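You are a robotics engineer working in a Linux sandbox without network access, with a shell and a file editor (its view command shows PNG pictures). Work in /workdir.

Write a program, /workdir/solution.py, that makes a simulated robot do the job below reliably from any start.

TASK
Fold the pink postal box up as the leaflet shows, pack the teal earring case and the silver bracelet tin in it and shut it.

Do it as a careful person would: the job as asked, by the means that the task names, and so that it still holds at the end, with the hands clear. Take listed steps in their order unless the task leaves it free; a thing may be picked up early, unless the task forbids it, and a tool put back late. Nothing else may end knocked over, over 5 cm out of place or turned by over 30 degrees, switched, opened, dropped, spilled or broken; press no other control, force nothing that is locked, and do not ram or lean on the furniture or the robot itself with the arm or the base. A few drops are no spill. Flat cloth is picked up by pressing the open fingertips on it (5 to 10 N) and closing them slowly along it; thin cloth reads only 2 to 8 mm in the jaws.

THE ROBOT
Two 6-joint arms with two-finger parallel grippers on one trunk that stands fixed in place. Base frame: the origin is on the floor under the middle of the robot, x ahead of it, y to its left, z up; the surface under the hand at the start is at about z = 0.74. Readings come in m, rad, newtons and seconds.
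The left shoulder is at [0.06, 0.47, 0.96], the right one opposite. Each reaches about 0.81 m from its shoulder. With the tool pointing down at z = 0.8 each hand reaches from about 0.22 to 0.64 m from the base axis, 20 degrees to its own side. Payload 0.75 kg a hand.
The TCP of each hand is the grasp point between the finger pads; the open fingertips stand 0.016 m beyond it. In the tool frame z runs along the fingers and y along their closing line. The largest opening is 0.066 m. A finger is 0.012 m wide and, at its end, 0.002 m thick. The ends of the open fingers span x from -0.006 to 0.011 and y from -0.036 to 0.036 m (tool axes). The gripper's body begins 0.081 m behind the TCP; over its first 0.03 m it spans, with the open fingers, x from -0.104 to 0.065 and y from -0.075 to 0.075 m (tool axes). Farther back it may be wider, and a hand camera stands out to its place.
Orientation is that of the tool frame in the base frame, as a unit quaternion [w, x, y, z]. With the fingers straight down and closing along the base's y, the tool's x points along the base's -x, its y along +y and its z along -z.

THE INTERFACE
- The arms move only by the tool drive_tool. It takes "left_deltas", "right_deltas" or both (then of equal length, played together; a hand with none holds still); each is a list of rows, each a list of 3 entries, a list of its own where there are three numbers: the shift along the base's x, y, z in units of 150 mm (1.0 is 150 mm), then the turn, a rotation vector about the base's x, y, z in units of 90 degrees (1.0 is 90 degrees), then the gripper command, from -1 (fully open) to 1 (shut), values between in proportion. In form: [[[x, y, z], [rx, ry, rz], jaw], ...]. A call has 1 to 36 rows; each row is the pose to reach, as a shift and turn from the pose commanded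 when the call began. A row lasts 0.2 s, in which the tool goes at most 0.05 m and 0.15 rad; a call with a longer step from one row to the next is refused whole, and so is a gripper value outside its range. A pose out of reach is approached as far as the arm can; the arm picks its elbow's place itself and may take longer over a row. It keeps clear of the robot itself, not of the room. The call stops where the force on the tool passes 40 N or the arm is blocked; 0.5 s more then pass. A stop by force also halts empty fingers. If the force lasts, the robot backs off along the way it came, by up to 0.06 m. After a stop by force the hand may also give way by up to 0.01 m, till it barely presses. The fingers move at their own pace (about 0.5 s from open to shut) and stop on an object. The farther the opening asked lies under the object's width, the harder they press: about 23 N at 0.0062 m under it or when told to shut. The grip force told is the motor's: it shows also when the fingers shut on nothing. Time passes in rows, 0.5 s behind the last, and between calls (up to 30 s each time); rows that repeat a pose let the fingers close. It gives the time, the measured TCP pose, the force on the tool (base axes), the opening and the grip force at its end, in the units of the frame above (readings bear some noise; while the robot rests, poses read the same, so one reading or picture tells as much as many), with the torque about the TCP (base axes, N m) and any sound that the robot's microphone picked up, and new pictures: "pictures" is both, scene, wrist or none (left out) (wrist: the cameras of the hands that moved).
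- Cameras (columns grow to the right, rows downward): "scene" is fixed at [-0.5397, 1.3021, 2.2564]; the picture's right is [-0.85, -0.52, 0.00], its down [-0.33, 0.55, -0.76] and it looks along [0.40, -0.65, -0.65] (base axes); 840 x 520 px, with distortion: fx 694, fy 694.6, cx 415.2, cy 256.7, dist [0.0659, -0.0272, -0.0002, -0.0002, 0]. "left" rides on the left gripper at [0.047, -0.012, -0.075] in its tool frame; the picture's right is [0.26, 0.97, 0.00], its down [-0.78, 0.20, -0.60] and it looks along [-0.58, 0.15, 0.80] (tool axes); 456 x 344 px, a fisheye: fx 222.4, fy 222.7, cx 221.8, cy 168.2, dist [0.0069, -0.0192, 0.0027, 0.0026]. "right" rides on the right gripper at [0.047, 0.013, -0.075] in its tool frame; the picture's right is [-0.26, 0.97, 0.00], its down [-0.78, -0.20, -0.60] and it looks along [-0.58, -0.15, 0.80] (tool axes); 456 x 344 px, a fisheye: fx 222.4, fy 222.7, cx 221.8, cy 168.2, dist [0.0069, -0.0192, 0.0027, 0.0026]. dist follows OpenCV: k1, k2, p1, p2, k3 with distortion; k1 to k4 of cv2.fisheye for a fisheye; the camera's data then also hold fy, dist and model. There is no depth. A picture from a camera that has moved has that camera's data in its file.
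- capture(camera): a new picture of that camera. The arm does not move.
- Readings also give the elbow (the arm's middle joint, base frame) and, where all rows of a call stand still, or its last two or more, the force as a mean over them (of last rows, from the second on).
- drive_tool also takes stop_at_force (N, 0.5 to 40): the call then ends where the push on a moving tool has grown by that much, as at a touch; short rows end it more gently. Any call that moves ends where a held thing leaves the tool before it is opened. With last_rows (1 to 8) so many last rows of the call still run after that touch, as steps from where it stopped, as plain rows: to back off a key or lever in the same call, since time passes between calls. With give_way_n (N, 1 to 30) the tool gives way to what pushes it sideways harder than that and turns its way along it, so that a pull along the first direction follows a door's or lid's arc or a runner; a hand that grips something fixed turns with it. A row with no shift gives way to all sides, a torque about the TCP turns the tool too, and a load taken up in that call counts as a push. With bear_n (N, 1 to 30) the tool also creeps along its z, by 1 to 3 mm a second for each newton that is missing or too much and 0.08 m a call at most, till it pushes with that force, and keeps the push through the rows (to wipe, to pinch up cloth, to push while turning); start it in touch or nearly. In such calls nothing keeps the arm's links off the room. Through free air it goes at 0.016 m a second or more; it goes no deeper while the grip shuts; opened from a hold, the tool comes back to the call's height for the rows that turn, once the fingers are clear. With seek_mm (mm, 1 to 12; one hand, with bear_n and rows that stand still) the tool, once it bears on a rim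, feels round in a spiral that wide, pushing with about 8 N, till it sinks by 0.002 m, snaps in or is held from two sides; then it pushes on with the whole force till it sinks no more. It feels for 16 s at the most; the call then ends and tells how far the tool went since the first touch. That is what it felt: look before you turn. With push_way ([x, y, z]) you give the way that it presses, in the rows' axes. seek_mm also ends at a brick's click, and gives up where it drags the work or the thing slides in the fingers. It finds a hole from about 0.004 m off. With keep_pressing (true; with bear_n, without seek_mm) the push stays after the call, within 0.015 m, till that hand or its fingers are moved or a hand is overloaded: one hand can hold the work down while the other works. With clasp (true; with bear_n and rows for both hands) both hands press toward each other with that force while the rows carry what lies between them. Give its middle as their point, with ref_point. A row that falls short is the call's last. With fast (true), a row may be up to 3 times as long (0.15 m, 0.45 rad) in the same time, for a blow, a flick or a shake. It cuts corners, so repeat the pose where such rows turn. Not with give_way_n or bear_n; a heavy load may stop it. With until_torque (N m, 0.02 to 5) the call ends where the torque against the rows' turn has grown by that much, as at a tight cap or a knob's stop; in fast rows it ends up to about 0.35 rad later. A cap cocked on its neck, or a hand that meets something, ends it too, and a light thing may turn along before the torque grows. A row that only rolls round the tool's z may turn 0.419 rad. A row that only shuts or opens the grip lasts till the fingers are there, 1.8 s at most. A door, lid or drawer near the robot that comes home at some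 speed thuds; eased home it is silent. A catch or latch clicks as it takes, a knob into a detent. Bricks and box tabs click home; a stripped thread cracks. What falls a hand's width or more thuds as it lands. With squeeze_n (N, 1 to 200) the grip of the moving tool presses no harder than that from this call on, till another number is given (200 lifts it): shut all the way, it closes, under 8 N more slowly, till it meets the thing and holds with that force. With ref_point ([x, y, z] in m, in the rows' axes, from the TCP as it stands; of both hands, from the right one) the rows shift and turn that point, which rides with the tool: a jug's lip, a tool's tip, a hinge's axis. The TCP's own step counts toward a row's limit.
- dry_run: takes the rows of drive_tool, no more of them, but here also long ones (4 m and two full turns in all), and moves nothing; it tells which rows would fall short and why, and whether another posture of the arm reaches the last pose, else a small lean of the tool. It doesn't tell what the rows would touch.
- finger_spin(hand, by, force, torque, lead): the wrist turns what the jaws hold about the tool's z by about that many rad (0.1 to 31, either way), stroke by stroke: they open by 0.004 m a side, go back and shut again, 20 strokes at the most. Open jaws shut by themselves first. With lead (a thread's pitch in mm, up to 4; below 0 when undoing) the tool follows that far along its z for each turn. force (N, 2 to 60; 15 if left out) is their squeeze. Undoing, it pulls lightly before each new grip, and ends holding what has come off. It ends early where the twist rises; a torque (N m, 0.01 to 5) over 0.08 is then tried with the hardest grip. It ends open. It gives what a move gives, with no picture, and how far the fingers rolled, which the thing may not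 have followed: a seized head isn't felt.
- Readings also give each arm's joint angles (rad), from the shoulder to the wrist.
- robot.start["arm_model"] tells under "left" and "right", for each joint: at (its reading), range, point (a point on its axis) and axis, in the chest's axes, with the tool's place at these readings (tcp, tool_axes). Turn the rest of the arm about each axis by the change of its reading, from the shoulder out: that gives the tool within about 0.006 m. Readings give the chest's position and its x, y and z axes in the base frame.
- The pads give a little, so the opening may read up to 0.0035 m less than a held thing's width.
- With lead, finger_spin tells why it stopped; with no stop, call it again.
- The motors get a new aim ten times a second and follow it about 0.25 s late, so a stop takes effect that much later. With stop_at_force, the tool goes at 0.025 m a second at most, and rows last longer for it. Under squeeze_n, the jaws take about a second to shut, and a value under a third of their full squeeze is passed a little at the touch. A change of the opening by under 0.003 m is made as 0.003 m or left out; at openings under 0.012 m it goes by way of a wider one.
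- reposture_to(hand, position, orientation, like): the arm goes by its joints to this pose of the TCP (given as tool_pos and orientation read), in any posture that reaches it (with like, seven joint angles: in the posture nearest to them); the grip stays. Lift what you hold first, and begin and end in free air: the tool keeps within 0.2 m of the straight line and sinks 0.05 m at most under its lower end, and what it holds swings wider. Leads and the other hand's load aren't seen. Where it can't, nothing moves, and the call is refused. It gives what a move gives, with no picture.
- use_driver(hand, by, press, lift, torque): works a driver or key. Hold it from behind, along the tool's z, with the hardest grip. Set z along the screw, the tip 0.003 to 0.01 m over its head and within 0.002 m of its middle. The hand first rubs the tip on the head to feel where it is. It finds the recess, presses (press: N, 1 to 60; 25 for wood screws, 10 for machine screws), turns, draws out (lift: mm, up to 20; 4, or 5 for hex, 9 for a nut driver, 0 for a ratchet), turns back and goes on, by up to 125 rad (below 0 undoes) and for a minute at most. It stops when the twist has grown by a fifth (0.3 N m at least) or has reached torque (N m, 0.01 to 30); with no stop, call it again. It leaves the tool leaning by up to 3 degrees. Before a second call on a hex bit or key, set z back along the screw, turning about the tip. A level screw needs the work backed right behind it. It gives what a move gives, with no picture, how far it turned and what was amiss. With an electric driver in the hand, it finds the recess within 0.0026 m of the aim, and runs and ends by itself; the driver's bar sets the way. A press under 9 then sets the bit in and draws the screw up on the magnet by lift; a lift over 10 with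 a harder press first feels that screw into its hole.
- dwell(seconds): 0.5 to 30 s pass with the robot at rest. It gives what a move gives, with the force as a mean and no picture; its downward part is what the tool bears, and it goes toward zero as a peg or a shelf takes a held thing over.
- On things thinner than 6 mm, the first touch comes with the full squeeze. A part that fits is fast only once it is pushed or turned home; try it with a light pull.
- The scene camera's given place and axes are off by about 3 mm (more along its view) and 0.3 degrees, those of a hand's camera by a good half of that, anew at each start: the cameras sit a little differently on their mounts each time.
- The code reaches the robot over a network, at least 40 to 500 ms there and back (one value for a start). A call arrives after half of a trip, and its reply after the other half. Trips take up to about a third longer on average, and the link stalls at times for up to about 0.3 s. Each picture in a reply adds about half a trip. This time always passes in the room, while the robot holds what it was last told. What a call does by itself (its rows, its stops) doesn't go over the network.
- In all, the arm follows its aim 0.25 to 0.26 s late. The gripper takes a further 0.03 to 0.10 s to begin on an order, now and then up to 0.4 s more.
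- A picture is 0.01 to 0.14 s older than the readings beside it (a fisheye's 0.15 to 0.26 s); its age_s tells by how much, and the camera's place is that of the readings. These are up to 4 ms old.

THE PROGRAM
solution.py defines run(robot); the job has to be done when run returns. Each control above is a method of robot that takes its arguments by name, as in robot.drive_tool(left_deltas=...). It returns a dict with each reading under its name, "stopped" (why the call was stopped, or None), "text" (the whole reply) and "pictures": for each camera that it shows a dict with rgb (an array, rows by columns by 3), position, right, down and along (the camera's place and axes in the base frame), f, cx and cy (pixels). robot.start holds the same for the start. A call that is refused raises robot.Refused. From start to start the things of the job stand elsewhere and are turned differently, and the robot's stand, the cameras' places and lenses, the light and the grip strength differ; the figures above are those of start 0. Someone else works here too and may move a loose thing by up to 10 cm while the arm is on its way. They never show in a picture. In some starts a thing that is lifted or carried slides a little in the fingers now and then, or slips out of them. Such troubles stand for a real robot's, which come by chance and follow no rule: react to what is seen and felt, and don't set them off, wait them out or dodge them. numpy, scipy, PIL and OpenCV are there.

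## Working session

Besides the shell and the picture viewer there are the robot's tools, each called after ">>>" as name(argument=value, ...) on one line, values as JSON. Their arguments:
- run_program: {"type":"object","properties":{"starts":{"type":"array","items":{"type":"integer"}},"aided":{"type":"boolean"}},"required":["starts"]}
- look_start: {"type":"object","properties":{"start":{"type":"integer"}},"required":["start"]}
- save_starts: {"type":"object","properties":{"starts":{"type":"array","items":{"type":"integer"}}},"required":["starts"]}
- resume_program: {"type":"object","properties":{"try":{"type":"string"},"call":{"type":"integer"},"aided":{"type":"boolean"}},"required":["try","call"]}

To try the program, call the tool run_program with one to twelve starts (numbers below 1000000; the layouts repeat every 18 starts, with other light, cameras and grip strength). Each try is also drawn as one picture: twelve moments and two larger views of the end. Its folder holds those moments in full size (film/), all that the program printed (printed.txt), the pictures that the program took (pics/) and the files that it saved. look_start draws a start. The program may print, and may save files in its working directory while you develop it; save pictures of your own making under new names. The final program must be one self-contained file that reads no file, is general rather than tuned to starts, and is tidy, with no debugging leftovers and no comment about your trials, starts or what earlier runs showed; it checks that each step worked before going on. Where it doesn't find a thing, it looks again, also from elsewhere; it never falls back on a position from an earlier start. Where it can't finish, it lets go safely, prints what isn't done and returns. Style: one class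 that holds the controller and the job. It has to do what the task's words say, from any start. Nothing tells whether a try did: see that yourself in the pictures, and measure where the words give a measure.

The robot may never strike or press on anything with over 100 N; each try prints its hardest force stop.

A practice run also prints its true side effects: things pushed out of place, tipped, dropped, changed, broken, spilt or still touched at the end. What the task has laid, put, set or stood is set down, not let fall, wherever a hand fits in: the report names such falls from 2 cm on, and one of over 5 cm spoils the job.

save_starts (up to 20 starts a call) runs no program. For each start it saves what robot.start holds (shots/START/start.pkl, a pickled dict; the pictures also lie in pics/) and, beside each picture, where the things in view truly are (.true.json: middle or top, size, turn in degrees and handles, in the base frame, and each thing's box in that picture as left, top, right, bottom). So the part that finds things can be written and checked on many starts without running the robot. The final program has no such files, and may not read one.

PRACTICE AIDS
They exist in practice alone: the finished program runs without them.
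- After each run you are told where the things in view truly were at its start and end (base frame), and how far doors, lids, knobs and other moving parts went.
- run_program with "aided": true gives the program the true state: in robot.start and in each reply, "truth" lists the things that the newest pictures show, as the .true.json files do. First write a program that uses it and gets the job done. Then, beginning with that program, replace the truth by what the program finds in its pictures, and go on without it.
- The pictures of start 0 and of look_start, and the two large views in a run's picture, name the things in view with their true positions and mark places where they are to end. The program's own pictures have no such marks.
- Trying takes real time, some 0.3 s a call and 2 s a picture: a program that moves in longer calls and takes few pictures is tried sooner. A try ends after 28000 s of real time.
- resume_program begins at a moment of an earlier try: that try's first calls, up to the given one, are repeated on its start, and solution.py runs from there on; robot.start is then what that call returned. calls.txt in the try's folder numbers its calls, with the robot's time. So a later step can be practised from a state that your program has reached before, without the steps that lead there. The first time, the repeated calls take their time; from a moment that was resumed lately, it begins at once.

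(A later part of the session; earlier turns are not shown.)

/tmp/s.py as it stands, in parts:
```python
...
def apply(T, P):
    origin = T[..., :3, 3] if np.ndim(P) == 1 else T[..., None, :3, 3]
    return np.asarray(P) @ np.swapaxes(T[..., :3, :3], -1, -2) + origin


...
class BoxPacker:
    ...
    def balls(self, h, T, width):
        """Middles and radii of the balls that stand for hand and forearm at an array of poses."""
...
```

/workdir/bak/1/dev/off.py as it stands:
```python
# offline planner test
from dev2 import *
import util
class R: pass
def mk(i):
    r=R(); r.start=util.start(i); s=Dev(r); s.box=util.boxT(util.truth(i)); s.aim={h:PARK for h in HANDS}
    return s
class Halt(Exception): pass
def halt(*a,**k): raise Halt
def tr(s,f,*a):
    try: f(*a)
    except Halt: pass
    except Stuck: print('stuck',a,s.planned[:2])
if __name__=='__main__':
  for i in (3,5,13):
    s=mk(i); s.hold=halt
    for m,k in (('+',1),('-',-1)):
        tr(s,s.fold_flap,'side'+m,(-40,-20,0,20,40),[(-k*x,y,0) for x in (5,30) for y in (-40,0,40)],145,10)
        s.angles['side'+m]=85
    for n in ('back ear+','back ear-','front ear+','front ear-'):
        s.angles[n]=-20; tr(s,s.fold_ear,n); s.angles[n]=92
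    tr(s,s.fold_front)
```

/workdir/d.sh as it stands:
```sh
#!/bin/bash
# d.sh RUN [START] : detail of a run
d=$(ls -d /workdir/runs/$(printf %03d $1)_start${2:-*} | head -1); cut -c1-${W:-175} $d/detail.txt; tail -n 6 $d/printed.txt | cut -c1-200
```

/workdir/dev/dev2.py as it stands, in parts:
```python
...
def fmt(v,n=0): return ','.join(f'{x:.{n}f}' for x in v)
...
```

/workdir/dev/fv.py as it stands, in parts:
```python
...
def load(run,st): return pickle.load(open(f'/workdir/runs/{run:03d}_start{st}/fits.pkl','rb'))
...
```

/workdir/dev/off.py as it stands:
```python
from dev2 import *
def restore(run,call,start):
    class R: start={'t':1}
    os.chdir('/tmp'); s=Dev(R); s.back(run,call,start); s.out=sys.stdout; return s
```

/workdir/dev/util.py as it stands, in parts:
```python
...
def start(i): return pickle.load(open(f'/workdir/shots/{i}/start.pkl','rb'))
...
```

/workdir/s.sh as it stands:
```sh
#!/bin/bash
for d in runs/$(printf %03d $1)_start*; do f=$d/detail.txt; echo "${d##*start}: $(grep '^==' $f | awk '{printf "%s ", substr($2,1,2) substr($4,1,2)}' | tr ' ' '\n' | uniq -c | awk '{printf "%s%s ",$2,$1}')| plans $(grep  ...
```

```bash
cd /workdir && ./s.sh 113; W=170 ./d.sh 113 206 | grep -v "sight\|^wary\|^edge\|^reached\|^lack" | sed -n '/== locking/,$p' | head -110; cat /tmp/pf.py
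```

```text
199: rasi2 tuea4 liin1 loin1 rawi2 rafl1 raba1 paea1 pabr1 shli1 | plans | slides 7 | END 513 t 1613.8 real 1148
201: rasi2 tuea4 liin1 loin1 rawi2 rafl1 raba1 paea1 pabr1 shli1 | plans | slides 8 | END 501 t 1504.4 real 1079
203: rasi2 tuea4 liin1 loin1 rawi2 rafl1 raba1 paea1 pabr1 shli1 | plans 5.0 | slides 9 | END 530 t 1618.4 real 1271
205: rasi2 tuea4 liin1 loin1 rawi2 rafl1 raba1 paea1 pabr1 shli1 | plans 3.6 | slides 9 | END 541 t 1625.3 real 1269
206: rasi2 tuea4 liin1 loin1 rawi2 rafl1 raba1 paea1 pabr1 shli5 | plans 5.6 3.9 4.7 | slides 14 | END 741 t 2297.5 real 1707
207: rasi2 tuea4 liin1 loin1 rawi2 rafl1 raba1 paea1 pabr1 shli1 | plans 3.9 | slides 8 | END 512 t 1708.4 real 1209
220: rasi2 tuea4 liin1 loin1 rawi2 rafl1 raba1 paea1 pabr1 shli1 | plans 3.6 | slides 8 | END 502 t 1721.2 real 1230
226: rasi2 tuea4 liin1 loin1 rawi2 rafl1 raba1 paea1 pabr1 shli1 | plans 4.4 4.2 | slides 10 | END 535 t 1606.1 real 1135
227: rasi2 tuea4 liin1 loin1 rawi2 rafl1 raba1 paea1 pabr1 shli1 | plans 3.1 | slides 10 | END 514 t 1627.8 real 1187
229: rasi2 tuea4 liin1 loin1 rawi2 rafl1 raba1 paea1 pabr1 shli1 | plans 3.6 3.5 | slides 9 | END 512 t 1653.6 real 1172
231: rasi4 tuea4 liin1 loin1 rawi2 rafl1 raba1 paea1 pabr1 shli1 | plans 5.8 | slides 9 | END 560 t 1719.4 real 1261
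233: rasi2 tuea4 liin1 loin1 rawi2 rafl1 raba1 paea1 pabr1 shli2 | plans 3.3 3.1 | slides 9 | END 553 t 1623.7 real 1153
== locking the inner wall #247 t=764 real=542
slide #247 right 0.0 by -0.00,0.06,-12
  look #249 r sh 0.75 n 118 err -3,-3,-0,-0.7 
  inspect #259  sh 0.89 n 539 err -2,-5,0,-0.8 top=13(15) inner=13(4)!
plan right 5.6 at 0.41,0.05,44
  stroke -30,0,-20,-1 hold 20,34 z 0.3,-0.6,-0.7
  route #259 cost 2.3 lack -6,-3,11
  look #262 l sh 0.79 n 166 err -1,-3,-0,-0.6 
  look #265 r sh 0.85 n 105 err -2,-6,-1,0.6 
  stroke 1 hold 68,-61 z -0.6,-0.5,-0.6
  look #289 l sh 0.48 n 32 err -4,-5,0,-0.1 
other #289 0.08 -138.0 [ 0.007 -0.034]
   >> 299 heard: click, click
press #303 True 2
  inspect #310  sh 0.85 n 299 err -3,-3,0,-0.9 top=90(75)! inner=90(104)!
== raising a wing #310 t=956 real=758
slide #310 right 0.1 by 0.08,-0.15,-12
  look #312 r sh 0.98 n 80 err -3,-5,1,-0.9 
  inspect #322  sh 0.80 n 398 err -6,-3,0,-0.8 top=90(74)! inner=90(105)!
slide #322 right 0.0 by -0.00,-0.06,-12
  look #324 r sh 0.82 n 76 err -5,-5,-1,-0.6 
  inspect #335  sh 0.84 n 210 err -6,-6,0,-1.0 top=90(74)! inner=90(106)!
plan right 2.1 at 0.52,-0.22,27
  stroke -20,10,30,1 hold 50,199 z -0.3,-0.6,-0.7
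  look #336 l sh 0.82 n 96 err -6,-6,-1,-1.2 
  look #340 r sh 0.89 n 47 err -3,-5,1,-0.4 
  look #348 r sh 0.92 n 53 err -4,-3,0,-0.5 w-=29(31)
  route #354 cost 2.2 lack -29,-39,11
  inspect #360  sh 0.92 n 527 err -6,-5,0,-0.8 top=90(73)! inner=90(106)! w-=98(97)
== raising a wing #360 t=1142 real=987
slide #360 right 0.0 by -0.04,0.06,-12
  look #363 r sh 0.87 n 57 err -3,-6,-0,-0.7 
  inspect #374  sh 0.80 n 316 err -3,-6,0,-0.7 top=90(73)! inner=90(106)!
plan left 1.3 at 0.48,-0.16,15
  stroke 20,10,45,1 hold -20,141 z 0.1,0.4,-0.9
  look #376 r sh 0.77 n 55 err -3,-8,1,-0.6 
  look #379 l sh 0.78 n 72 err -3,-8,0,-1.1 
  look #386 l sh 0.79 n 66 err -4,-10,-0,-1.5 w+=39(38)
  inspect #396  sh 0.86 n 507 err -3,-5,0,-0.4 top=90(73)! inner=90(106)! w+=94(95)
== raising the flap #396 t=1256 real=1073
slide #396 right 0.1 by 0.04,0.09,0
  look #398 r sh 0.96 n 100 err -3,-6,0,-0.4 
  inspect #409  sh 0.86 n 374 err -2,-4,0,-0.7 top=90(70)! inner=90(109)!
plan left 1.7 at 0.52,-0.07,18
  stroke 0,17,-15,1 hold -21,137 z 0.3,0.5,-0.8
  look #411 r sh 0.98 n 121 err -2,-6,0,-0.8 
  look #416 l sh 0.78 n 85 err -3,-2,-0,-0.8 
  look #424 l sh 0.91 n 58 err -2,-3,0,-0.7 flap=29(31)
  inspect #434  sh 0.85 n 454 err -3,-8,0,-1.2 front=90(52)! top=90(70)! inner=90(70)! flap=60(60)
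== raising the back wall #434 t=1368 real=1153
slide #434 right 0.1 by -0.14,0.15,0
  look #436 r sh 0.39 n 76 err -3,-7,-0,-1.1 
other #436 0.0 66.0 [ 0.081 -0.045]
  inspect #446  sh 0.29 n 211 err 2,-50,0,-0.5 front=90(16)! top=90(37)! inner=90(56)! eF+=90(85)! eF-=90(85)!
  inspect #450  sh 0.60 n 420 err 2,-1,0,-0.8 front=90(16)! top=90(37)! inner=90(56)! eF+=90(85)! eF-=90(85)!
plan left 0.4 at 0.36,0.13,15
  stroke 0,0,-12,1 hold -22,-14 z 0.4,0.1,-0.9
  look #452 r sh 0.78 n 137 err 1,-5,-0,-0.8 
  look #457 l sh 0.80 n 127 err 1,-4,-1,-0.4 
  inspect #467  sh 0.70 n 447 err 1,-4,0,-0.8 front=90(16)! top=90(37)! inner=90(56)! back=31(32) lid=2(1) flap=55(54) eF+=90(85)! eF-=90(85)!
== packing the earring case #467 t=1469 real=1213
  locate #468 case 0.69 at 0.361,-0.308 err -4,-5,0
  locate #468  tin 0.86 at 0.420,-0.375 err -6,-5,-42
slide #468 right 0.3 by 0.08,-0.15,0
  look #471 r sh 0.81 n 91 err 0,-1,-0,-1.4 
  inspect #481  sh 0.67 n 393 err -2,-5,0,-0.9 front=90(15)! top=90(37)! inner=90(56)! eF+=90(85)! eF-=90(77)!
plan right 0.0 at 0.41,-0.01,28
pack #481 right -20 -20 0 0.002464866220481601
  locate #483 case 0.69 at 0.361,-0.307 err -4,-4,0
  look #491 r sh 0.62 n 54 err -2,-5,0,-0.4 
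  locate #499 case 0.67 at 0.440,0.006 err 1,-5,-1
  look #499 l sh 0.68 n 242 err -3,-7,1,-0.8 
  inspect #503  sh 0.58 n 465 err -2,-4,0,-0.5 front=90(15)! top=90(37)! inner=90(56)! eF+=90(85)! eF-=90(77)!
  inspect #508  sh 0.66 n 634 err -3,-4,0,-0.7 front=90(15)! top=90(37)! inner=90(56)! eF+=90(85)! eF-=90(77)!
== packing the bracelet tin #508 t=1588 real=1262
  locate #509  tin 0.89 at 0.421,-0.375 err -5,-5,-42
plan right 0.2 at 0.41,-0.01,28
pack #509 right -10 -10 0 0.015571026241850881
  locate #511  tin 0.93 at 0.420,-0.374 err -6,-4,-42
  look #518 r sh 0.52 n 66 err -4,-4,0,-0.5 
other #518 0.35 99.0 [ 0.042 -0.038]
  locate #527  tin 0.73 at 0.387,-0.019 err 1,-4,-41
  look #527 r sh 0.75 n 208 err -2,-6,1,-0.8 
  inspect #531  sh 0.72 n 498 err -3,-4,0,-0.8 front=90(15)! top=90(37)! inner=90(56)! eF+=90(85)! eF-=90(77)!
== shutting the lid #531 t=1653 real=1288
plan left 0.2 at 0.41,-0.01,28
shut #531 left [  0.   0. -20.   1.] [ 0.  0.  0. -1.]
  look #532 r sh 0.46 n 151 err -0,-5,-1,-0.6 
other #532 0.27 188.0 [ 0.031 -0.049]
  inspect #549  sh 0.39 n 210 err -4,-25,0,-0.8 front=90(21)! top=90(47)! inner=90(70)! back=38(53)! lid=22(4)! flap=60(54)! eF+=90(85)! eF-=90(81)!
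  inspect #553  sh 0.64 n 352 err -2,-3,0,-1.0 front=90(21)! top=90(47)! inner=90(70)! back=56(52) lid=5(4) flap=60(54)! eF+=90(85)! eF-=90(81)!
RECOVER 553 None []
off #555 right 0 [0.  0.5 1.  1.  1.  1.  1.  1.  1.  1.  2.  2.  2.  2.8 2.  2.  2.  2. ]
off #556 left 0 [0.  0.7 1.4 1.2 1.  1.  1.2 1.5 1.3 1.3 2.6 2.  2.  2.  2.2 2.9 3.4 3.5]
  inspect #563  sh 0.62 n 390 err -3,-4,0,-1.0 front=90(21)! top=90(47)! inner=90(70)! eF+=90(85)! eF-=90(81)!
== shutting the lid #563 t=1732 real=1341
slide #563 right 0.7 by -0.04,0.21,-48
  look #565 r sh 0.46 n 71 err -2,-5,-1,-0.0 
other #565 0.2 259.0 [ 0.016 -0.043]
  inspect #575  sh 0.11 n 111 err -1,99,0,-2.9 front=90(15)! top=90(47)! inner=90(70)! back=26(22) eF+=90(85)! eF-=90(81)!
  inspect #579  sh 0.53 n 375 err -1,5,0,-1.3 front=90(15)! top=90(47)! inner=90(70)! eF+=90(85)! eF-=90(81)!
  inspect #584  sh 0.59 n 425 err -2,-4,0,-0.6 front=90(15)! top=90(47)! inner=90(70)! eF+=90(85)! eF-=90(81)!
RECOVER 584 None []
off #586 right 0 [ 0.   0.5  1.4  4.6  3.8  1.   1.   1.   1.   1.   3.5 12.5  3.9  2.   2.8  2.   2.   2. ]
off #587 left 0 [0.  0.5 1.  1.  1.  1.  1.  2.1 1.  1.  2.  2.  2.  2.  2.  2.5 2.1 2. ]
  inspect #594  sh 0.65 n 479 err -3,-4,0,-1.0 front=90(15)! top=90(46)! inner=90(70)! eF+=90(85)! eF-=90(81)!
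== shutting the lid #594 t=1820 real=1384
plan left 3.9 at 0.45,-0.08,14
shut #594 left [-15.   0.   0.   1.] [15.  0.  0. -1.]
  look #595 r sh 0.42 n 139 err -2,-5,-0,-0.6 
import sys; sys.path.insert(0,'/workdir/dev')
from dev2 import *
OFF=0; run,start,h=int(sys.argv[1]),sys.argv[2],sys.argv[3]; h={'l':'left','r':'right'}[h]
log,_=pickle.load(open(f'/workdir/runs/{run:03d}_start{start}/log.pkl','rb'))
for rng in sys.argv[4:]:
    a,b=map(int,rng.split('-'))
    for name,_,r,e in log[1:]:
        if a<=e['n']<=b and name!='capture' and 'left_tool_pos' in r:
            B=e['box']; T=inv(B)@e['tool'][h]; U=inv(B)@e['tool'][OTHER[h]]; t=e['tang']
            print(e['n'],'tip',fmt(apply(T,TIP_MIDDLE)*1e3,1),'z',fmt(T[:3,2],1),'x',fmt(T[:3,0],1),'F',fmt(B[:3,:3].T@r[h+'_contact_force']),'| o',fmt(apply(U,TIP_MIDDLE)*1e3),'w',round(r[OTHER[h]+'_grip_width']*1e3,1),'Fo',fmt(B[:3,:3].T@r[OTHER[h]+'_contact_force']),'|',*[round(t[k]) for k in ('front','top','inner')])
```

```bash
cd /workdir && python3 /tmp/pf.py 113 206 l 286-305; grep -n "heard" runs/113_start206/detail.txt; grep -n "== lock" -A14 runs/113_start233/detail.txt | grep -v sight | cut -c1-150;
```

```text
286 tip 21.6,33.5,6.2 z 0.3,-0.6,-0.7 x 0.4,-0.6,0.7 F 1,0,23 | o -22,-54,21 w 8.5 Fo -1,1,-2 | 90 62 117
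287 tip 21.4,33.3,88.1 z 0.3,-0.6,-0.7 x 0.3,-0.6,0.7 F -0,0,-5 | o -23,-55,21 w 8.4 Fo -1,1,2 | 90 62 118
288 tip 40.9,99.0,183.8 z -0.5,-0.4,-0.8 x -0.3,0.9,-0.2 F -2,7,-1 | o -24,-55,21 w 8.4 Fo -0,0,2 | 90 62 118
289 tip 66.7,-58.6,124.5 z -0.6,-0.5,-0.6 x -0.6,0.8,-0.0 F -1,4,1 | o -24,-55,21 w 8.4 Fo -0,-1,1 | 90 62 118
290 tip 66.4,-58.9,71.1 z -0.6,-0.5,-0.6 x -0.6,0.8,-0.0 F -2,4,0 | o -17,-57,20 w 8.4 Fo 0,0,2 | 90 62 118
291 tip 64.2,-57.4,71.1 z -0.6,-0.5,-0.6 x -0.6,0.8,0.0 F 0,0,-0 | o -17,-57,20 w 8.3 Fo -0,0,1 | 90 62 118
292 tip 64.5,-56.7,70.6 z -0.6,-0.5,-0.6 x -0.6,0.8,0.0 F -0,-1,-0 | o -17,-57,20 w 8.3 Fo -0,1,2 | 90 62 118
293 tip 66.1,-58.8,64.8 z -0.6,-0.5,-0.6 x -0.6,0.8,-0.0 F -0,0,7 | o -17,-57,20 w 8.3 Fo 1,-1,1 | 90 62 118
294 tip 67.0,-59.7,63.8 z -0.6,-0.5,-0.6 x -0.6,0.8,-0.0 F 1,-6,9 | o -17,-57,20 w 8.3 Fo 0,1,1 | 90 62 118
295 tip 66.9,-59.8,63.7 z -0.6,-0.5,-0.6 x -0.6,0.8,-0.0 F 3,-9,15 | o -17,-57,20 w 8.3 Fo 1,1,1 | 90 63 117
296 tip 67.1,-59.2,63.1 z -0.6,-0.5,-0.6 x -0.6,0.8,-0.0 F 2,-5,14 | o -28,-54,12 w 15.4 Fo 2,-0,-1 | 90 69 107
297 tip 66.9,-59.1,62.8 z -0.6,-0.5,-0.6 x -0.6,0.8,-0.0 F 1,-5,15 | o -28,-55,11 w 8.5 Fo 0,0,0 | 90 71 109
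298 tip 66.9,-58.9,62.9 z -0.6,-0.5,-0.6 x -0.6,0.8,-0.0 F -1,-0,22 | o -28,-55,12 w 8.5 Fo 1,1,-0 | 90 71 109
299 tip 66.9,-58.0,62.2 z -0.6,-0.5,-0.6 x -0.6,0.8,-0.0 F 1,-4,21 | o -28,-53,14 w 14.6 Fo -2,1,-1 | 90 79 100
300 tip 66.9,-58.0,62.0 z -0.6,-0.5,-0.6 x -0.6,0.8,-0.0 F 1,-4,21 | o -28,-54,14 w 8.5 Fo -1,0,1 | 90 80 100
301 tip 67.0,-58.0,62.0 z -0.6,-0.5,-0.6 x -0.6,0.8,-0.0 F 0,-3,21 | o -28,-54,14 w 14.6 Fo -6,-2,-0 | 90 80 99
302 tip 67.0,-57.8,62.0 z -0.6,-0.5,-0.6 x -0.6,0.8,-0.0 F 3,-8,23 | o -28,-54,14 w 14.6 Fo -5,-0,-1 | 90 80 99
303 tip 66.9,-57.6,62.0 z -0.6,-0.5,-0.6 x -0.6,0.8,-0.0 F 1,-4,24 | o -26,-53,16 w 14.6 Fo -1,-1,-1 | 90 80 99
304 tip 62.4,-55.7,71.1 z -0.6,-0.5,-0.6 x -0.6,0.8,0.0 F -1,2,-2 | o -26,-53,16 w 14.6 Fo -0,0,-0 | 90 80 99
305 tip 64.1,-49.4,103.1 z -0.6,-0.5,-0.6 x -0.6,0.8,0.0 F 1,-9,-19 | o -19,-48,29 w 14.8 Fo -2,0,8 | 90 76 103
114:   >> 299 heard: click, click
101:== locking the inner wall #228 t=728 real=490
102-slide #228 left 0.0 by 0.02,-0.03,24
103-  look #230 l sh 0.86 n 155 err -0,-2,0,-0.4 
104-wary #238 front 0.0 1
105-  inspect #238  sh 0.87 n 559 err -0,-3,0,-0.1 top=11(2)! inner=11(18)!
106-plan right 3.1 at 0.39,0.02,333
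107-  stroke 30,0,20,-1 hold 0,34 z 0.1,-0.7,-0.7
108-  look #239 l sh 0.90 n 136 err 1,-0,0,0.1 
109-  look #244 r sh 0.76 n 135 err -2,-2,1,0.0 
110-  stroke 1 hold -65,-52 z 0.2,-0.1,-1.0
111-  look #268 l sh 0.88 n 77 err 1,-2,1,-0.7 
112-   >> 280 heard: click, click
113-press #284 True 2
114-  inspect #291  sh 0.86 n 572 err 1,-3,0,0.3 top=90(82)! inner=90(97)!
115-== raising a wing #291 t=890 real=599
```

```bash
cd /workdir/dev && cat > /tmp/q.py <<'E'
import sys; sys.path.insert(0,'/workdir/dev')
from off import *
s=restore(113,247,206)
log,_=pickle.load(open('/workdir/runs/113_start206/log.pkl','rb'))
for name,_,r,e in log[1:]:
    if 287<=e['n']<=306 and 'left_tool_pos' in r:
        (A,ra),(B,rb)=[s.balls(h,e['tool'][h],r[h+'_grip_width']) for h in HANDS]
        D=np.linalg.norm(A[:,None]-B,axis=2)-ra[:,None]-rb; i,j=np.unravel_index(D.argmin(),D.shape)
        print(e['n'],round(D.min()*1e3),i,j,'L',fmt(A[i],3),'R',fmt(B[j],3),'elb',r['left_elbow'],r['right_elbow'],'q',fmt(s.ik('right',e['tool']['right']),2), fmt(r['left_contact_force']),'|',fmt(r['right_contact_force']))
for i,b in enumerate(BALLS): 
    if i>17: print(i,(b[:4]*1e3).round(),end='; ')
E
python3 /tmp/q.py; ls ../runs/113_start206/pics | sed -n '1,3p;$p'; ls ../runs/113_start206/pics | wc -l
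```

```text
287 33 6 22 L 0.372,0.089,0.875 R 0.384,0.026,0.871 elb [0.152, 0.3071, 1.2022] [0.2209, -0.2548, 1.1069] q 0.91,0.87,1.20,-0.05,0.72,0.15 -0,0,-5 | -1,-0,2
288 118 9 22 L 0.370,0.156,0.929 R 0.384,0.026,0.871 elb [0.1701, 0.4092, 1.239] [0.2212, -0.2561, 1.107] q 0.91,0.87,1.20,-0.05,0.73,0.15 -7,3,-1 | -0,-0,2
289 32 13 29 L 0.494,0.086,0.892 R 0.463,0.025,0.918 elb [0.2821, 0.352, 1.135] [0.2212, -0.2561, 1.107] q 0.91,0.87,1.20,-0.05,0.73,0.15 -4,2,1 | 0,-0,1
290 39 23 29 L 0.496,0.112,0.921 R 0.463,0.025,0.918 elb [0.2949, 0.3419, 1.1069] [0.2212, -0.2561, 1.107] q 0.91,0.87,1.20,-0.05,0.73,0.15 -4,2,0 | 0,0,2
291 39 23 29 L 0.495,0.112,0.921 R 0.463,0.025,0.918 elb [0.2951, 0.3409, 1.1069] [0.2212, -0.2561, 1.107] q 0.91,0.87,1.20,-0.05,0.73,0.15 0,0,-0 | -1,0,1
292 39 23 29 L 0.494,0.112,0.921 R 0.463,0.025,0.918 elb [0.2951, 0.3409, 1.1069] [0.2212, -0.2561, 1.107] q 0.91,0.87,1.20,-0.05,0.73,0.15 0,-1,-0 | -1,0,2
293 39 23 29 L 0.496,0.112,0.915 R 0.463,0.025,0.918 elb [0.2972, 0.34, 1.1029] [0.2212, -0.2561, 1.107] q 0.91,0.87,1.20,-0.05,0.73,0.15 -0,-0,7 | 1,-0,1
294 39 23 29 L 0.497,0.112,0.914 R 0.463,0.025,0.918 elb [0.2972, 0.34, 1.1029] [0.2212, -0.2561, 1.107] q 0.91,0.87,1.20,-0.05,0.73,0.15 5,-4,9 | -0,1,1
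295 38 23 29 L 0.496,0.111,0.914 R 0.463,0.025,0.918 elb [0.2972, 0.34, 1.1029] [0.2212, -0.2561, 1.107] q 0.91,0.87,1.20,-0.05,0.73,0.15 8,-5,14 | -0,1,0
296 45 23 29 L 0.496,0.111,0.914 R 0.454,0.021,0.910 elb [0.2969, 0.3401, 1.1039] [0.218, -0.255, 1.1089] q 0.92,0.86,1.25,-0.08,0.70,0.20 5,-2,14 | 2,2,-1
297 46 23 29 L 0.495,0.111,0.914 R 0.455,0.019,0.909 elb [0.2969, 0.3401, 1.1039] [0.2181, -0.256, 1.1099] q 0.92,0.86,1.25,-0.06,0.70,0.19 4,-3,15 | 0,0,0
298 46 23 29 L 0.495,0.111,0.914 R 0.455,0.019,0.910 elb [0.296, 0.34, 1.1041] [0.2181, -0.256, 1.1099] q 0.92,0.86,1.25,-0.06,0.70,0.19 -0,-1,22 | -1,1,-0
299 44 23 29 L 0.494,0.111,0.913 R 0.453,0.023,0.912 elb [0.296, 0.34, 1.1041] [0.2172, -0.2549, 1.11] q 0.92,0.86,1.24,-0.08,0.71,0.20 4,-3,21 | -2,-0,-0
300 44 23 29 L 0.494,0.111,0.913 R 0.455,0.021,0.912 elb [0.296, 0.34, 1.1041] [0.2181, -0.2561, 1.1111] q 0.92,0.86,1.24,-0.06,0.71,0.18 3,-2,21 | -1,-0,1
301 44 23 29 L 0.494,0.111,0.913 R 0.454,0.022,0.912 elb [0.296, 0.34, 1.1041] [0.217, -0.2552, 1.1112] q 0.92,0.86,1.25,-0.08,0.71,0.20 2,-2,21 | -3,-5,-0
302 44 23 29 L 0.494,0.111,0.913 R 0.454,0.022,0.912 elb [0.296, 0.34, 1.1041] [0.217, -0.2552, 1.1112] q 0.92,0.86,1.24,-0.08,0.71,0.20 8,-4,23 | -4,-4,-1
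303 43 23 29 L 0.494,0.111,0.913 R 0.454,0.023,0.914 elb [0.2961, 0.3401, 1.105] [0.217, -0.2552, 1.1112] q 0.92,0.86,1.24,-0.08,0.71,0.20 4,-2,24 | 0,-1,-0
304 43 23 29 L 0.493,0.111,0.921 R 0.454,0.023,0.914 elb [0.2943, 0.3409, 1.1082] [0.217, -0.2552, 1.1112] q 0.92,0.86,1.24,-0.07,0.71,0.20 -2,1,-2 | -0,-0,-0
305 42 15 29 L 0.481,0.096,0.887 R 0.453,0.027,0.928 elb [0.285, 0.3461, 1.127] [0.2141, -0.2562, 1.1151] q 0.93,0.84,1.23,-0.07,0.71,0.20 7,-5,-19 | -1,-1,8
306 93 9 0 L 0.494,0.061,0.879 R 0.446,-0.027,0.889 elb [0.2789, 0.3511, 1.1371] [0.2571, -0.3263, 1.1439] q 0.61,0.73,1.19,0.66,1.03,-0.36 2,-1,-4 | -0,-0,-4
18 [-17. -56. -94.  21.]; 19 [-17. -28. -94.  21.]; 20 [-17.   0. -94.  21.]; 21 [-17.  28. -94.  21.]; 22 [-17.  56. -94.  21.]; 23 [  9. -56. -94.  21.]; 24 [  9. -28. -94.  21.]; 25 [  9.   0. -94.  21.]; 26 [  9.  28. -94.  21.]; 27 [  9.  56. -94.  21.]; 28 [ 53.   0. -85.  21.]; 29 [ -85.    0. -120.   33.]; 30 [ -48.    0. -128.   20.]; 31 [  -3.    0. -132.   38.]; 32 [   0.    0. -168.   38.]; 33 [   0.    0. -200.   44.]; 000_left.json
000_left.png
000_right.json
796_right.png
362
```

```bash
cd /workdir && sed -n '286,306p' runs/113_start206/calls.txt | cut -c1-140; ls runs/113_start206/pics | grep png | tr '\n' ' ' | cut -c1-2000; ls runs/113_start206/film
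```

```text
286 886.8 s drive_tool
287 888.8 s drive_tool
288 896.9 s drive_tool
289 900.0 s drive_tool
290 902.1 s drive_tool
291 903.2 s drive_tool
292 904.4 s drive_tool
293 906.0 s drive_tool
294 907.2 s drive_tool
295 908.4 s drive_tool
296 909.9 s drive_tool
297 911.5 s drive_tool
298 912.7 s drive_tool
299 914.3 s drive_tool
300 915.9 s drive_tool
301 917.4 s drive_tool
302 918.6 s drive_tool
303 939.2 s dwell
304 941.0 s drive_tool
305 943.0 s drive_tool
306 947.1 s drive_tool
000_left.png 000_right.png 000_scene.png 003_left.png 003_right.png 005_left.png 005_right.png 006_left.png 006_right.png 008_left.png 008_right.png 011_left.png 012_left.png 014_left.png 017_left.png 018_left.png 020_left.png 022_left.png 025_right.png 027_right.png 029_right.png 031_right.png 032_right.png 036_right.png 037_right.png 039_left.png 042_left.png 053_left.png 054_right.png 056_right.png 061_left.png 071_left.png 086_left.png 087_right.png 090_left.png 100_left.png 101_right.png 102_right.png 108_left.png 117_left.png 130_left.png 131_right.png 132_left.png 138_right.png 157_left.png 158_right.png 161_left.png 171_left.png 172_right.png 174_right.png 179_left.png 196_left.png 197_right.png 201_left.png 210_left.png 211_right.png 212_left.png 217_right.png 233_left.png 234_right.png 237_left.png 242_right.png 257_left.png 258_right.png 261_right.png 269_left.png 270_right.png 271_left.png 275_right.png 284_right.png 289_left.png 290_right.png 293_right.png 302_left.png 303_right.png 307_left.png 310_right.png 335_left.png 356_left.png 357_right.png 359_right.png 369_left.png 370_right.png 372_right.png 383_left.png 384_right.png 385_left.png 389_right.png 397_right.png 409_left.png 410_right.png 414_right.png 424_left.png 425_right.png 427_right.png 430_left.png 438_left.png 447_left.png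 448_right.png 450_right.png 461_left.png 462_right.png 464_right.png 469_left.png 477_left.png 487_left.png 488_right.png 490_right.png 499_left.png 500_right.png 503_left.png 504_right.png 506_right.png 511_left.png 521_left.png 522_right.png 523_right.png 526_right.png 535_left.png 536_right.png 538_right.png 547_right.png 555_left.png 558_left.png 559_right.png 563_left.png 564_right.png 565_right.png 567_right.png 575_right.png 584_right.png 587_left.png 588_right.png 589_right.png 604_right.png 607_right.png 609_right.png 611_right.png 620_left.png 621_right.png 623_right.png 632_left.png 633_right.png 636_left.png 637_right.png 642_left.png 643_right.png 652_left.
00_0s.png
01_69s.png
02_110s.png
03_200s.png
04_344s.png
05_487s.png
06_793s.png
07_1048s.png
08_1295s.png
09_1604s.png
10_1886s.png
11_2298s.png
```

```bash
cd /workdir && cat > solution.py <<'E'
import numpy as np
def run(robot):
    for c in ('left','right','scene'): robot.capture(camera=c)
    for i in range(6):
        jaw=1.0
        r=robot.drive_tool(left_deltas=[[[0,0,.06],[0,0,0],jaw]]*3,pictures='both')
        b=[t for t in r['truth'] if t['name']=='pink postal box']
        print(i,np.round(r['left_tool_pos'],3),np.round(r['left_contact_force']),np.round(r['right_tool_pos'],3),np.round(r['right_contact_force']),[(t['centre'],t.get('tilt')) for t in b])
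        print([l for l in r['text'].splitlines() if not l.startswith(('left_','right_','chest','t:'))][:4])
        robot.capture(camera='right')
E
```

```text
(no output)
```

>>> resume_program(try="113_start206", call=304, aided=true)

```text
start 206: the program ran to its end; ended at 950 s after 15 calls; force stops 0; side effects: post box is still touched; post box roll is still touched; post box inner is still touched; picture: runs/114_start206/film.png
truly, at the start (base frame, m): pink postal box middle [0.449, 0.04, 0.741], turned -170.0 degrees; teal earring case middle [0.365, -0.303, 0.757], turned -132.0 degrees; pink postal box inside top [0.45, 0.038, 0.743], turned -170.0 degrees; silver bracelet tin middle [0.426, -0.37, 0.757], turned -138.0 degrees; grey order pad middle [0.395, -0.337, 0.744], turned -138.0 degrees; pink postal box right side middle [0.335, 0.02, 0.741], turned to -0.0 degrees (shut 90.0, open 0.0); pink postal box right front ear middle [0.321, 0.106, 0.741], turned to -0.0 degrees (shut 90.0, open 0.0); pink postal box lid flap middle [0.493, -0.214, 0.741], turned to -0.0 degrees (shut 90.0, open 0.0); pink postal box front wall middle [0.434, 0.129, 0.741], turned to -0.0 degrees (shut 90.0, open 0.0); pink postal box right back ear middle [0.35, -0.066, 0.741], turned to 0.0 degrees (shut 90.0, open 0.0); pink postal box wall top middle [0.428, 0.161, 0.741], turned to -0.0 degrees (shut 90.0, open 0.0); pink postal box right lid wing middle [0.378, -0.154, 0.741], turned to 0.0 degrees (shut 90.0, open 0.0); pink postal box inner wall middle [0.423, 0.192, 0.741], turned to -0.0 degrees (shut 90.0, open 0.0); pink postal box back wall middle [0.465, -0.05, 0.741], turned to -0.0 degrees (shut 90.0, open 0.0); pink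 postal box lid middle [0.479, -0.134, 0.741], turned to -0.0 degrees (shut 90.0, open 0.0); pink postal box left side middle [0.563, 0.059, 0.741], turned to -0.0 degrees (shut 90.0, open 0.0)
truly, at the end (base frame, m): pink postal box middle [0.407, 0.07, 0.765], turned 44.0 degrees; teal earring case middle [0.365, -0.303, 0.757], turned -132.0 degrees; pink postal box inside top [0.406, 0.071, 0.766], turned 44.0 degrees; silver bracelet tin middle [0.426, -0.37, 0.757], turned -138.0 degrees; pink postal box front wall middle [0.445, 0.022, 0.797], turned to 89.7 degrees (shut 90.0, open 0.0); pink postal box inner wall middle [0.439, 0.027, 0.798], turned to 100.9 degrees (shut 90.0, open 0.0); pink postal box left front ear middle [0.401, -0.014, 0.787], turned to 89.6 degrees (shut 90.0, open 0.0); pink postal box wall top middle [0.437, 0.023, 0.826], turned to 78.3 degrees (shut 90.0, open 0.0); pink postal box right side middle [0.465, 0.127, 0.808], turned to 88.8 degrees (shut 90.0, open 0.0); pink postal box left side middle [0.34, 0.008, 0.779], turned to 89.2 degrees (shut 90.0, open 0.0); pink postal box left back ear middle [0.321, 0.071, 0.781], turned to 89.3 degrees (shut 90.0, open 0.0); pink postal box right back ear middle [0.403, 0.15, 0.801], turned to 86.9 degrees (shut 90.0, open 0.0); pink postal box back wall middle [0.345, 0.136, 0.761], turned to 1.9 degrees (shut 90.0, open 0.0); pink postal box lid middle [0.287, 0.198, 0.759], turned to 0.1 degrees (shut 90.0, open 0.0); pink postal box right lid wing middle [0.358, 0.27, 0.776], turned to 0.3 degrees (shut 90.0, open 0.0); leaflet middle [0.734, 0.0, 0.873], turned -83.0 degrees
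truly, parts that move: pink postal box right side turns from 90 (shut) to 0 (open) degrees: -0 at the start, -0 to 152 on the way, 88.8 at the end; pink postal box right front ear turns from 90 (shut) to 0 (open) degrees: -0 at the start, -47.7 to 153.6 on the way, 89.6 at the end; pink postal box lid flap turns from 90 (shut) to 0 (open) degrees: -0 at the start, -0 to -0 on the way, 0 at the end; pink postal box front wall turns from 90 (shut) to 0 (open) degrees: -0 at the start, -0 to 90.5 on the way, 89.7 at the end; pink postal box right back ear turns from 90 (shut) to 0 (open) degrees: 0 at the start, -47.6 to 152.7 on the way, 86.9 at the end; pink postal box wall top turns from 90 (shut) to 0 (open) degrees: -0 at the start, -0 to 80.2 on the way, 78.3 at the end; pink postal box right lid wing turns from 90 (shut) to 0 (open) degrees: 0 at the start, 0 to 0.3 on the way, 0.3 at the end; pink postal box inner wall turns from 90 (shut) to 0 (open) degrees: -0 at the start, -0 to 117.7 on the way, 100.9 at the end
0 [0.483 0.07  0.812] [ 2. -2. -5.] [0.421 0.008 0.776] [-1. -0. -0.] [([0.402, 0.06, 0.748], 3)]
["left joints allow a turn about the tool's z of: [2.618, -3.316]"]
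1 [0.484 0.07  0.822] [ 2. -1. -5.] [0.421 0.008 0.776] [ 0. -1. -0.] [([0.405, 0.064, 0.754], 6)]
["left joints allow a turn about the tool's z of: [2.618, -3.316]"]
2 [0.483 0.071 0.825] [ 4. -2. -8.] [0.421 0.009 0.776] [-0.  2.  1.] [([0.406, 0.065, 0.756], 8)]
["left joints allow a turn about the tool's z of: [2.618, -3.316]"]
3 [0.483 0.072 0.828] [  5.  -4. -11.] [0.422 0.01  0.778] [ 1. -0.  2.] [([0.406, 0.066, 0.758], 9)]
["left joints allow a turn about the tool's z of: [2.793, -3.316]"]
4 [0.483 0.073 0.834] [  7.  -5. -13.] [0.423 0.012 0.782] [-1.  0.  4.] [([0.407, 0.068, 0.762], 10)]
["left joints allow a turn about the tool's z of: [2.793, -3.316]"]
5 [0.482 0.074 0.838] [  4.  -3. -16.] [0.422 0.014 0.784] [-1. -1.  6.] [([0.407, 0.07, 0.765], 10)]
["left joints allow a turn about the tool's z of: [2.793, -3.142]"]
```

```bash
cd /workdir && ls runs/114_start206/pics | grep png | tr '\n' ' '; cd dev && python3 - <<'E'
import cv2,glob,numpy as np
f=sorted(glob.glob('/workdir/runs/114_start206/pics/*.png'))
L=[x for x in f if 'left' in x]; R=[x for x in f if 'right' in x]
ims=[cv2.resize(cv2.imread(x),None,fx=1.5,fy=1.5) for x in (L[0],R[0],L[-1],R[-1])]
cv2.imwrite('/workdir/pics/viz.png',np.vstack([np.hstack(ims[:2]),np.hstack(ims[2:])]))
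E
```

```text
353_left.png 354_right.png 355_scene.png 356_left.png 356_scene.png 357_right.png 358_left.png 358_scene.png 359_right.png 360_left.png 360_scene.png 361_right.png 362_left.png 362_scene.png 363_right.png 364_left.png 364_scene.png 365_right.png 366_left.png 366_scene.png 367_right.png 
```

View /workdir/pics/viz.png

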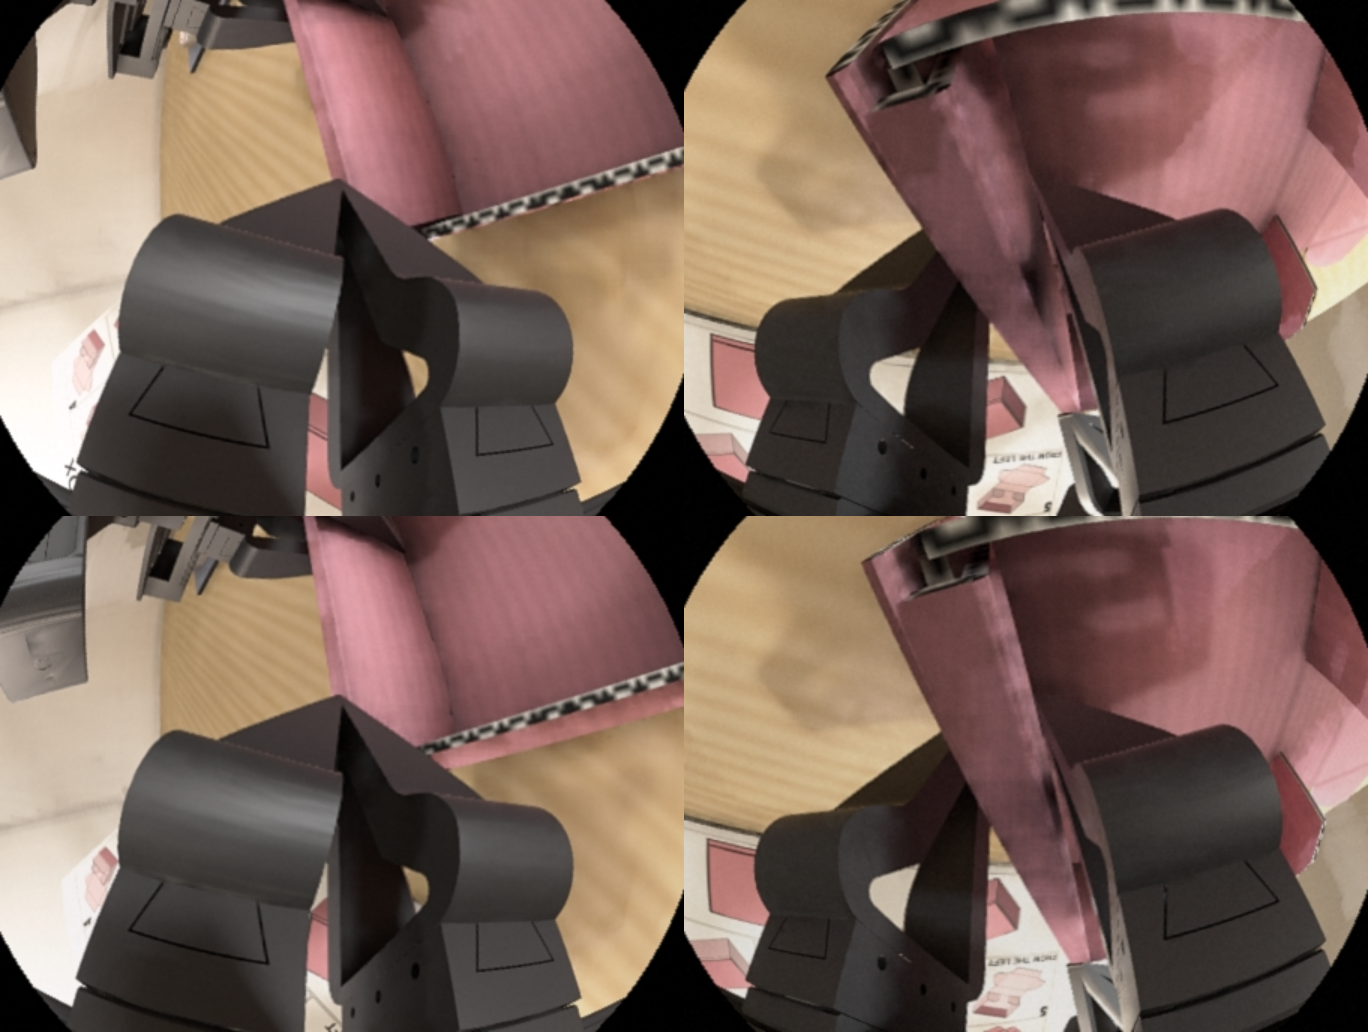

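```bash
cd /workdir/dev && cat > /tmp/q.py <<'E'
import sys; sys.path.insert(0,'/workdir/dev')
from off import *
log,_=pickle.load(open('/workdir/runs/113_start206/log.pkl','rb'))
for name,_,r,e in log[1:]:
    if 290<=e['n']<=307 and 'left_tool_pos' in r:
        T=inv(e['box'])@e['tool']['left']; U=inv(e['tpose'])@e['tool']['left']
        print(e['n'],r['left_grip_width'],r['left_gripper_force'],[fmt(p*1e3,1) for p in apply(T,np.array([[-1,2,16],[10,2,16],[-1,-2,16],[10,-2,16]])*MM)], fmt(gap(e['tpose'],e['box'])[:3]*1e3,1))
print(T)
E
python3 /tmp/q.py; python3 - <<'E'
import cv2,glob,numpy as np
ims=[cv2.resize(cv2.imread(f'/workdir/runs/114_start206/pics/{n}_right.png')[220:344,220:344],None,fx=5,fy=5,interpolation=cv2.INTER_CUBIC) for n in (354,367)]
cv2.imwrite('/workdir/pics/viz.png',np.clip(np.hstack(ims)*1.5,0,255).astype('uint8'))
E
```

```text
290 0.0 26.6 ['70.9,-62.4,69.5', '63.8,-53.9,69.4', '69.0,-63.9,72.7', '62.0,-55.4,72.6'] -1.4,6.4,-0.1
291 0.0 25.7 ['68.7,-60.9,69.4', '61.6,-52.5,69.5', '66.9,-62.4,72.7', '59.8,-54.0,72.7'] -1.4,6.4,-0.1
292 0.0 25.5 ['68.9,-60.2,69.0', '61.8,-51.7,69.0', '67.1,-61.7,72.2', '60.0,-53.2,72.2'] -1.4,6.4,-0.1
293 0.0 25.7 ['70.6,-62.3,63.3', '63.5,-53.9,63.2', '68.7,-63.8,66.5', '61.7,-55.4,66.4'] -1.4,6.3,-0.1
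294 0.0 25.9 ['71.5,-63.1,62.3', '64.4,-54.7,62.1', '69.6,-64.6,65.5', '62.6,-56.2,65.3'] -1.6,6.1,-0.1
295 0.0 26.8 ['71.4,-63.3,62.2', '64.4,-54.9,62.0', '69.5,-64.8,65.4', '62.5,-56.3,65.2'] -1.6,5.9,-0.1
296 0.0 26.6 ['71.5,-62.7,61.6', '64.5,-54.2,61.4', '69.6,-64.2,64.8', '62.6,-55.7,64.6'] -1.8,6.0,-0.1
297 0.0 26.2 ['71.4,-62.6,61.3', '64.3,-54.1,61.1', '69.5,-64.1,64.5', '62.4,-55.6,64.3'] -2.1,7.2,-0.1
298 0.0 26.9 ['71.4,-62.4,61.5', '64.4,-54.0,61.2', '69.5,-63.9,64.6', '62.5,-55.4,64.4'] -2.1,7.3,-0.1
299 0.0 26.7 ['71.3,-61.5,60.7', '64.3,-53.1,60.4', '69.4,-63.0,63.9', '62.4,-54.5,63.6'] -2.2,7.3,-0.1
300 0.0 26.7 ['71.4,-61.5,60.5', '64.4,-53.0,60.3', '69.5,-63.0,63.7', '62.5,-54.5,63.4'] -2.4,8.9,-0.1
301 0.0 27.0 ['71.4,-61.5,60.5', '64.4,-53.0,60.3', '69.5,-63.0,63.7', '62.5,-54.5,63.4'] -2.5,8.7,-0.1
302 0.0 27.0 ['71.5,-61.3,60.5', '64.5,-52.8,60.3', '69.6,-62.7,63.7', '62.6,-54.2,63.4'] -2.4,8.7,-0.1
303 0.0 26.8 ['71.4,-61.1,60.6', '64.4,-52.6,60.3', '69.5,-62.6,63.8', '62.4,-54.1,63.5'] -2.6,9.0,-0.1
304 0.0 26.6 ['66.8,-59.2,69.5', '59.8,-50.7,69.5', '65.0,-60.7,72.7', '58.0,-52.2,72.8'] -6.3,8.3,-0.1
305 0.0 27.0 ['68.5,-52.8,101.4', '61.6,-44.3,101.7', '66.6,-54.5,104.5', '59.7,-45.9,104.8'] -2.8,19.0,-0.1
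306 0.0 26.2 ['69.4,-59.7,131.9', '62.4,-51.2,132.1', '67.6,-61.3,135.2', '60.6,-52.8,135.3'] 28.8,-58.4,-0.1
307 0.0 25.3 ['69.7,-60.3,133.6', '62.7,-51.8,133.7', '67.9,-61.8,136.8', '60.9,-53.4,136.9'] 28.8,-58.3,-0.1
[[-0.64   0.45  -0.623  0.078]
 [ 0.768  0.386 -0.511 -0.052]
 [ 0.011 -0.805 -0.593  0.145]
 [ 0.     0.     0.     1.   ]]
```

View /workdir/pics/viz.png

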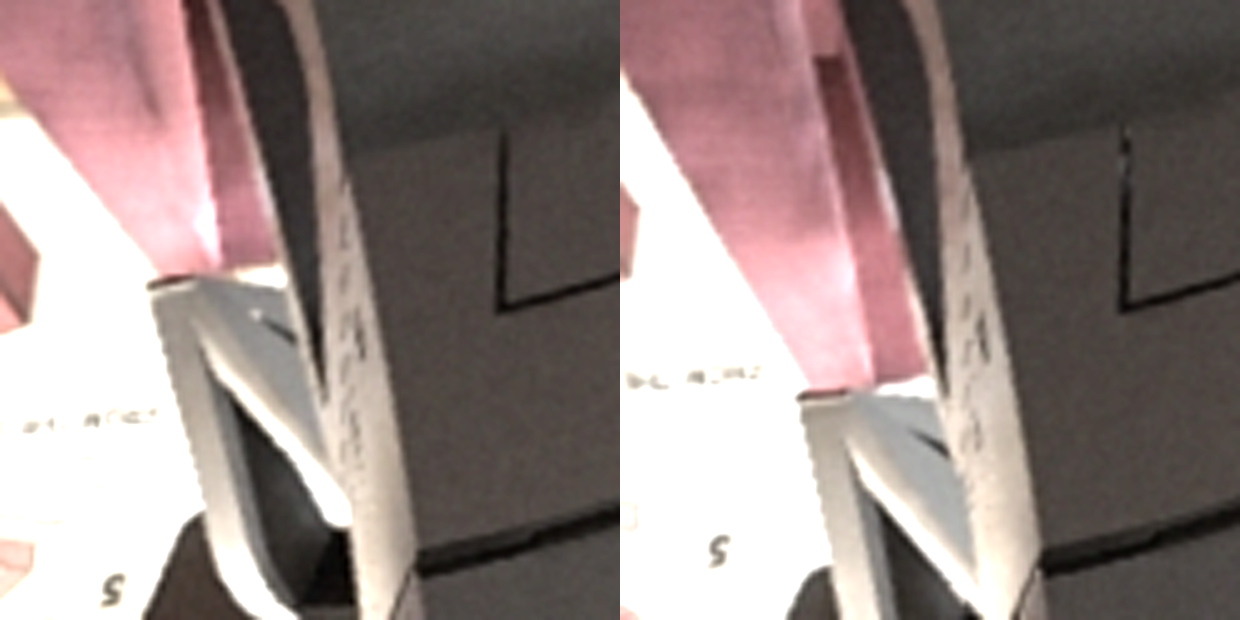

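```bash
cd /workdir && cat > solution.py <<'E'
import numpy as np
from scipy.spatial.transform import Rotation
def run(robot):
    q=robot.start['left_orientation']; z=Rotation.from_quat([*q[1:],q[0]]).as_matrix()[:,2]
    up=np.array([0,0,1.])
    for i,d in enumerate([-.012*up]+[-.007*z]*4+[.02*up]*2):
        r=robot.drive_tool(left_deltas=[[list(d/.15*k),[0,0,0],1.] for k in (.3,.6,1,1,1)],pictures='scene')
        r2=robot.capture(camera='left')
        T={t['name'].replace('pink postal box','').strip():t for t in r['truth']+r2['truth']}
        print(i,np.round(r['left_tool_pos'],3),np.round(r['left_contact_force']),np.round(r['right_tool_pos'],3),np.round(r['right_contact_force']),T.get('',{}).get('centre'),T.get('',{}).get('tilt'),T.get('wall top',{}).get('now'))
E
```

```text
(no output)
```

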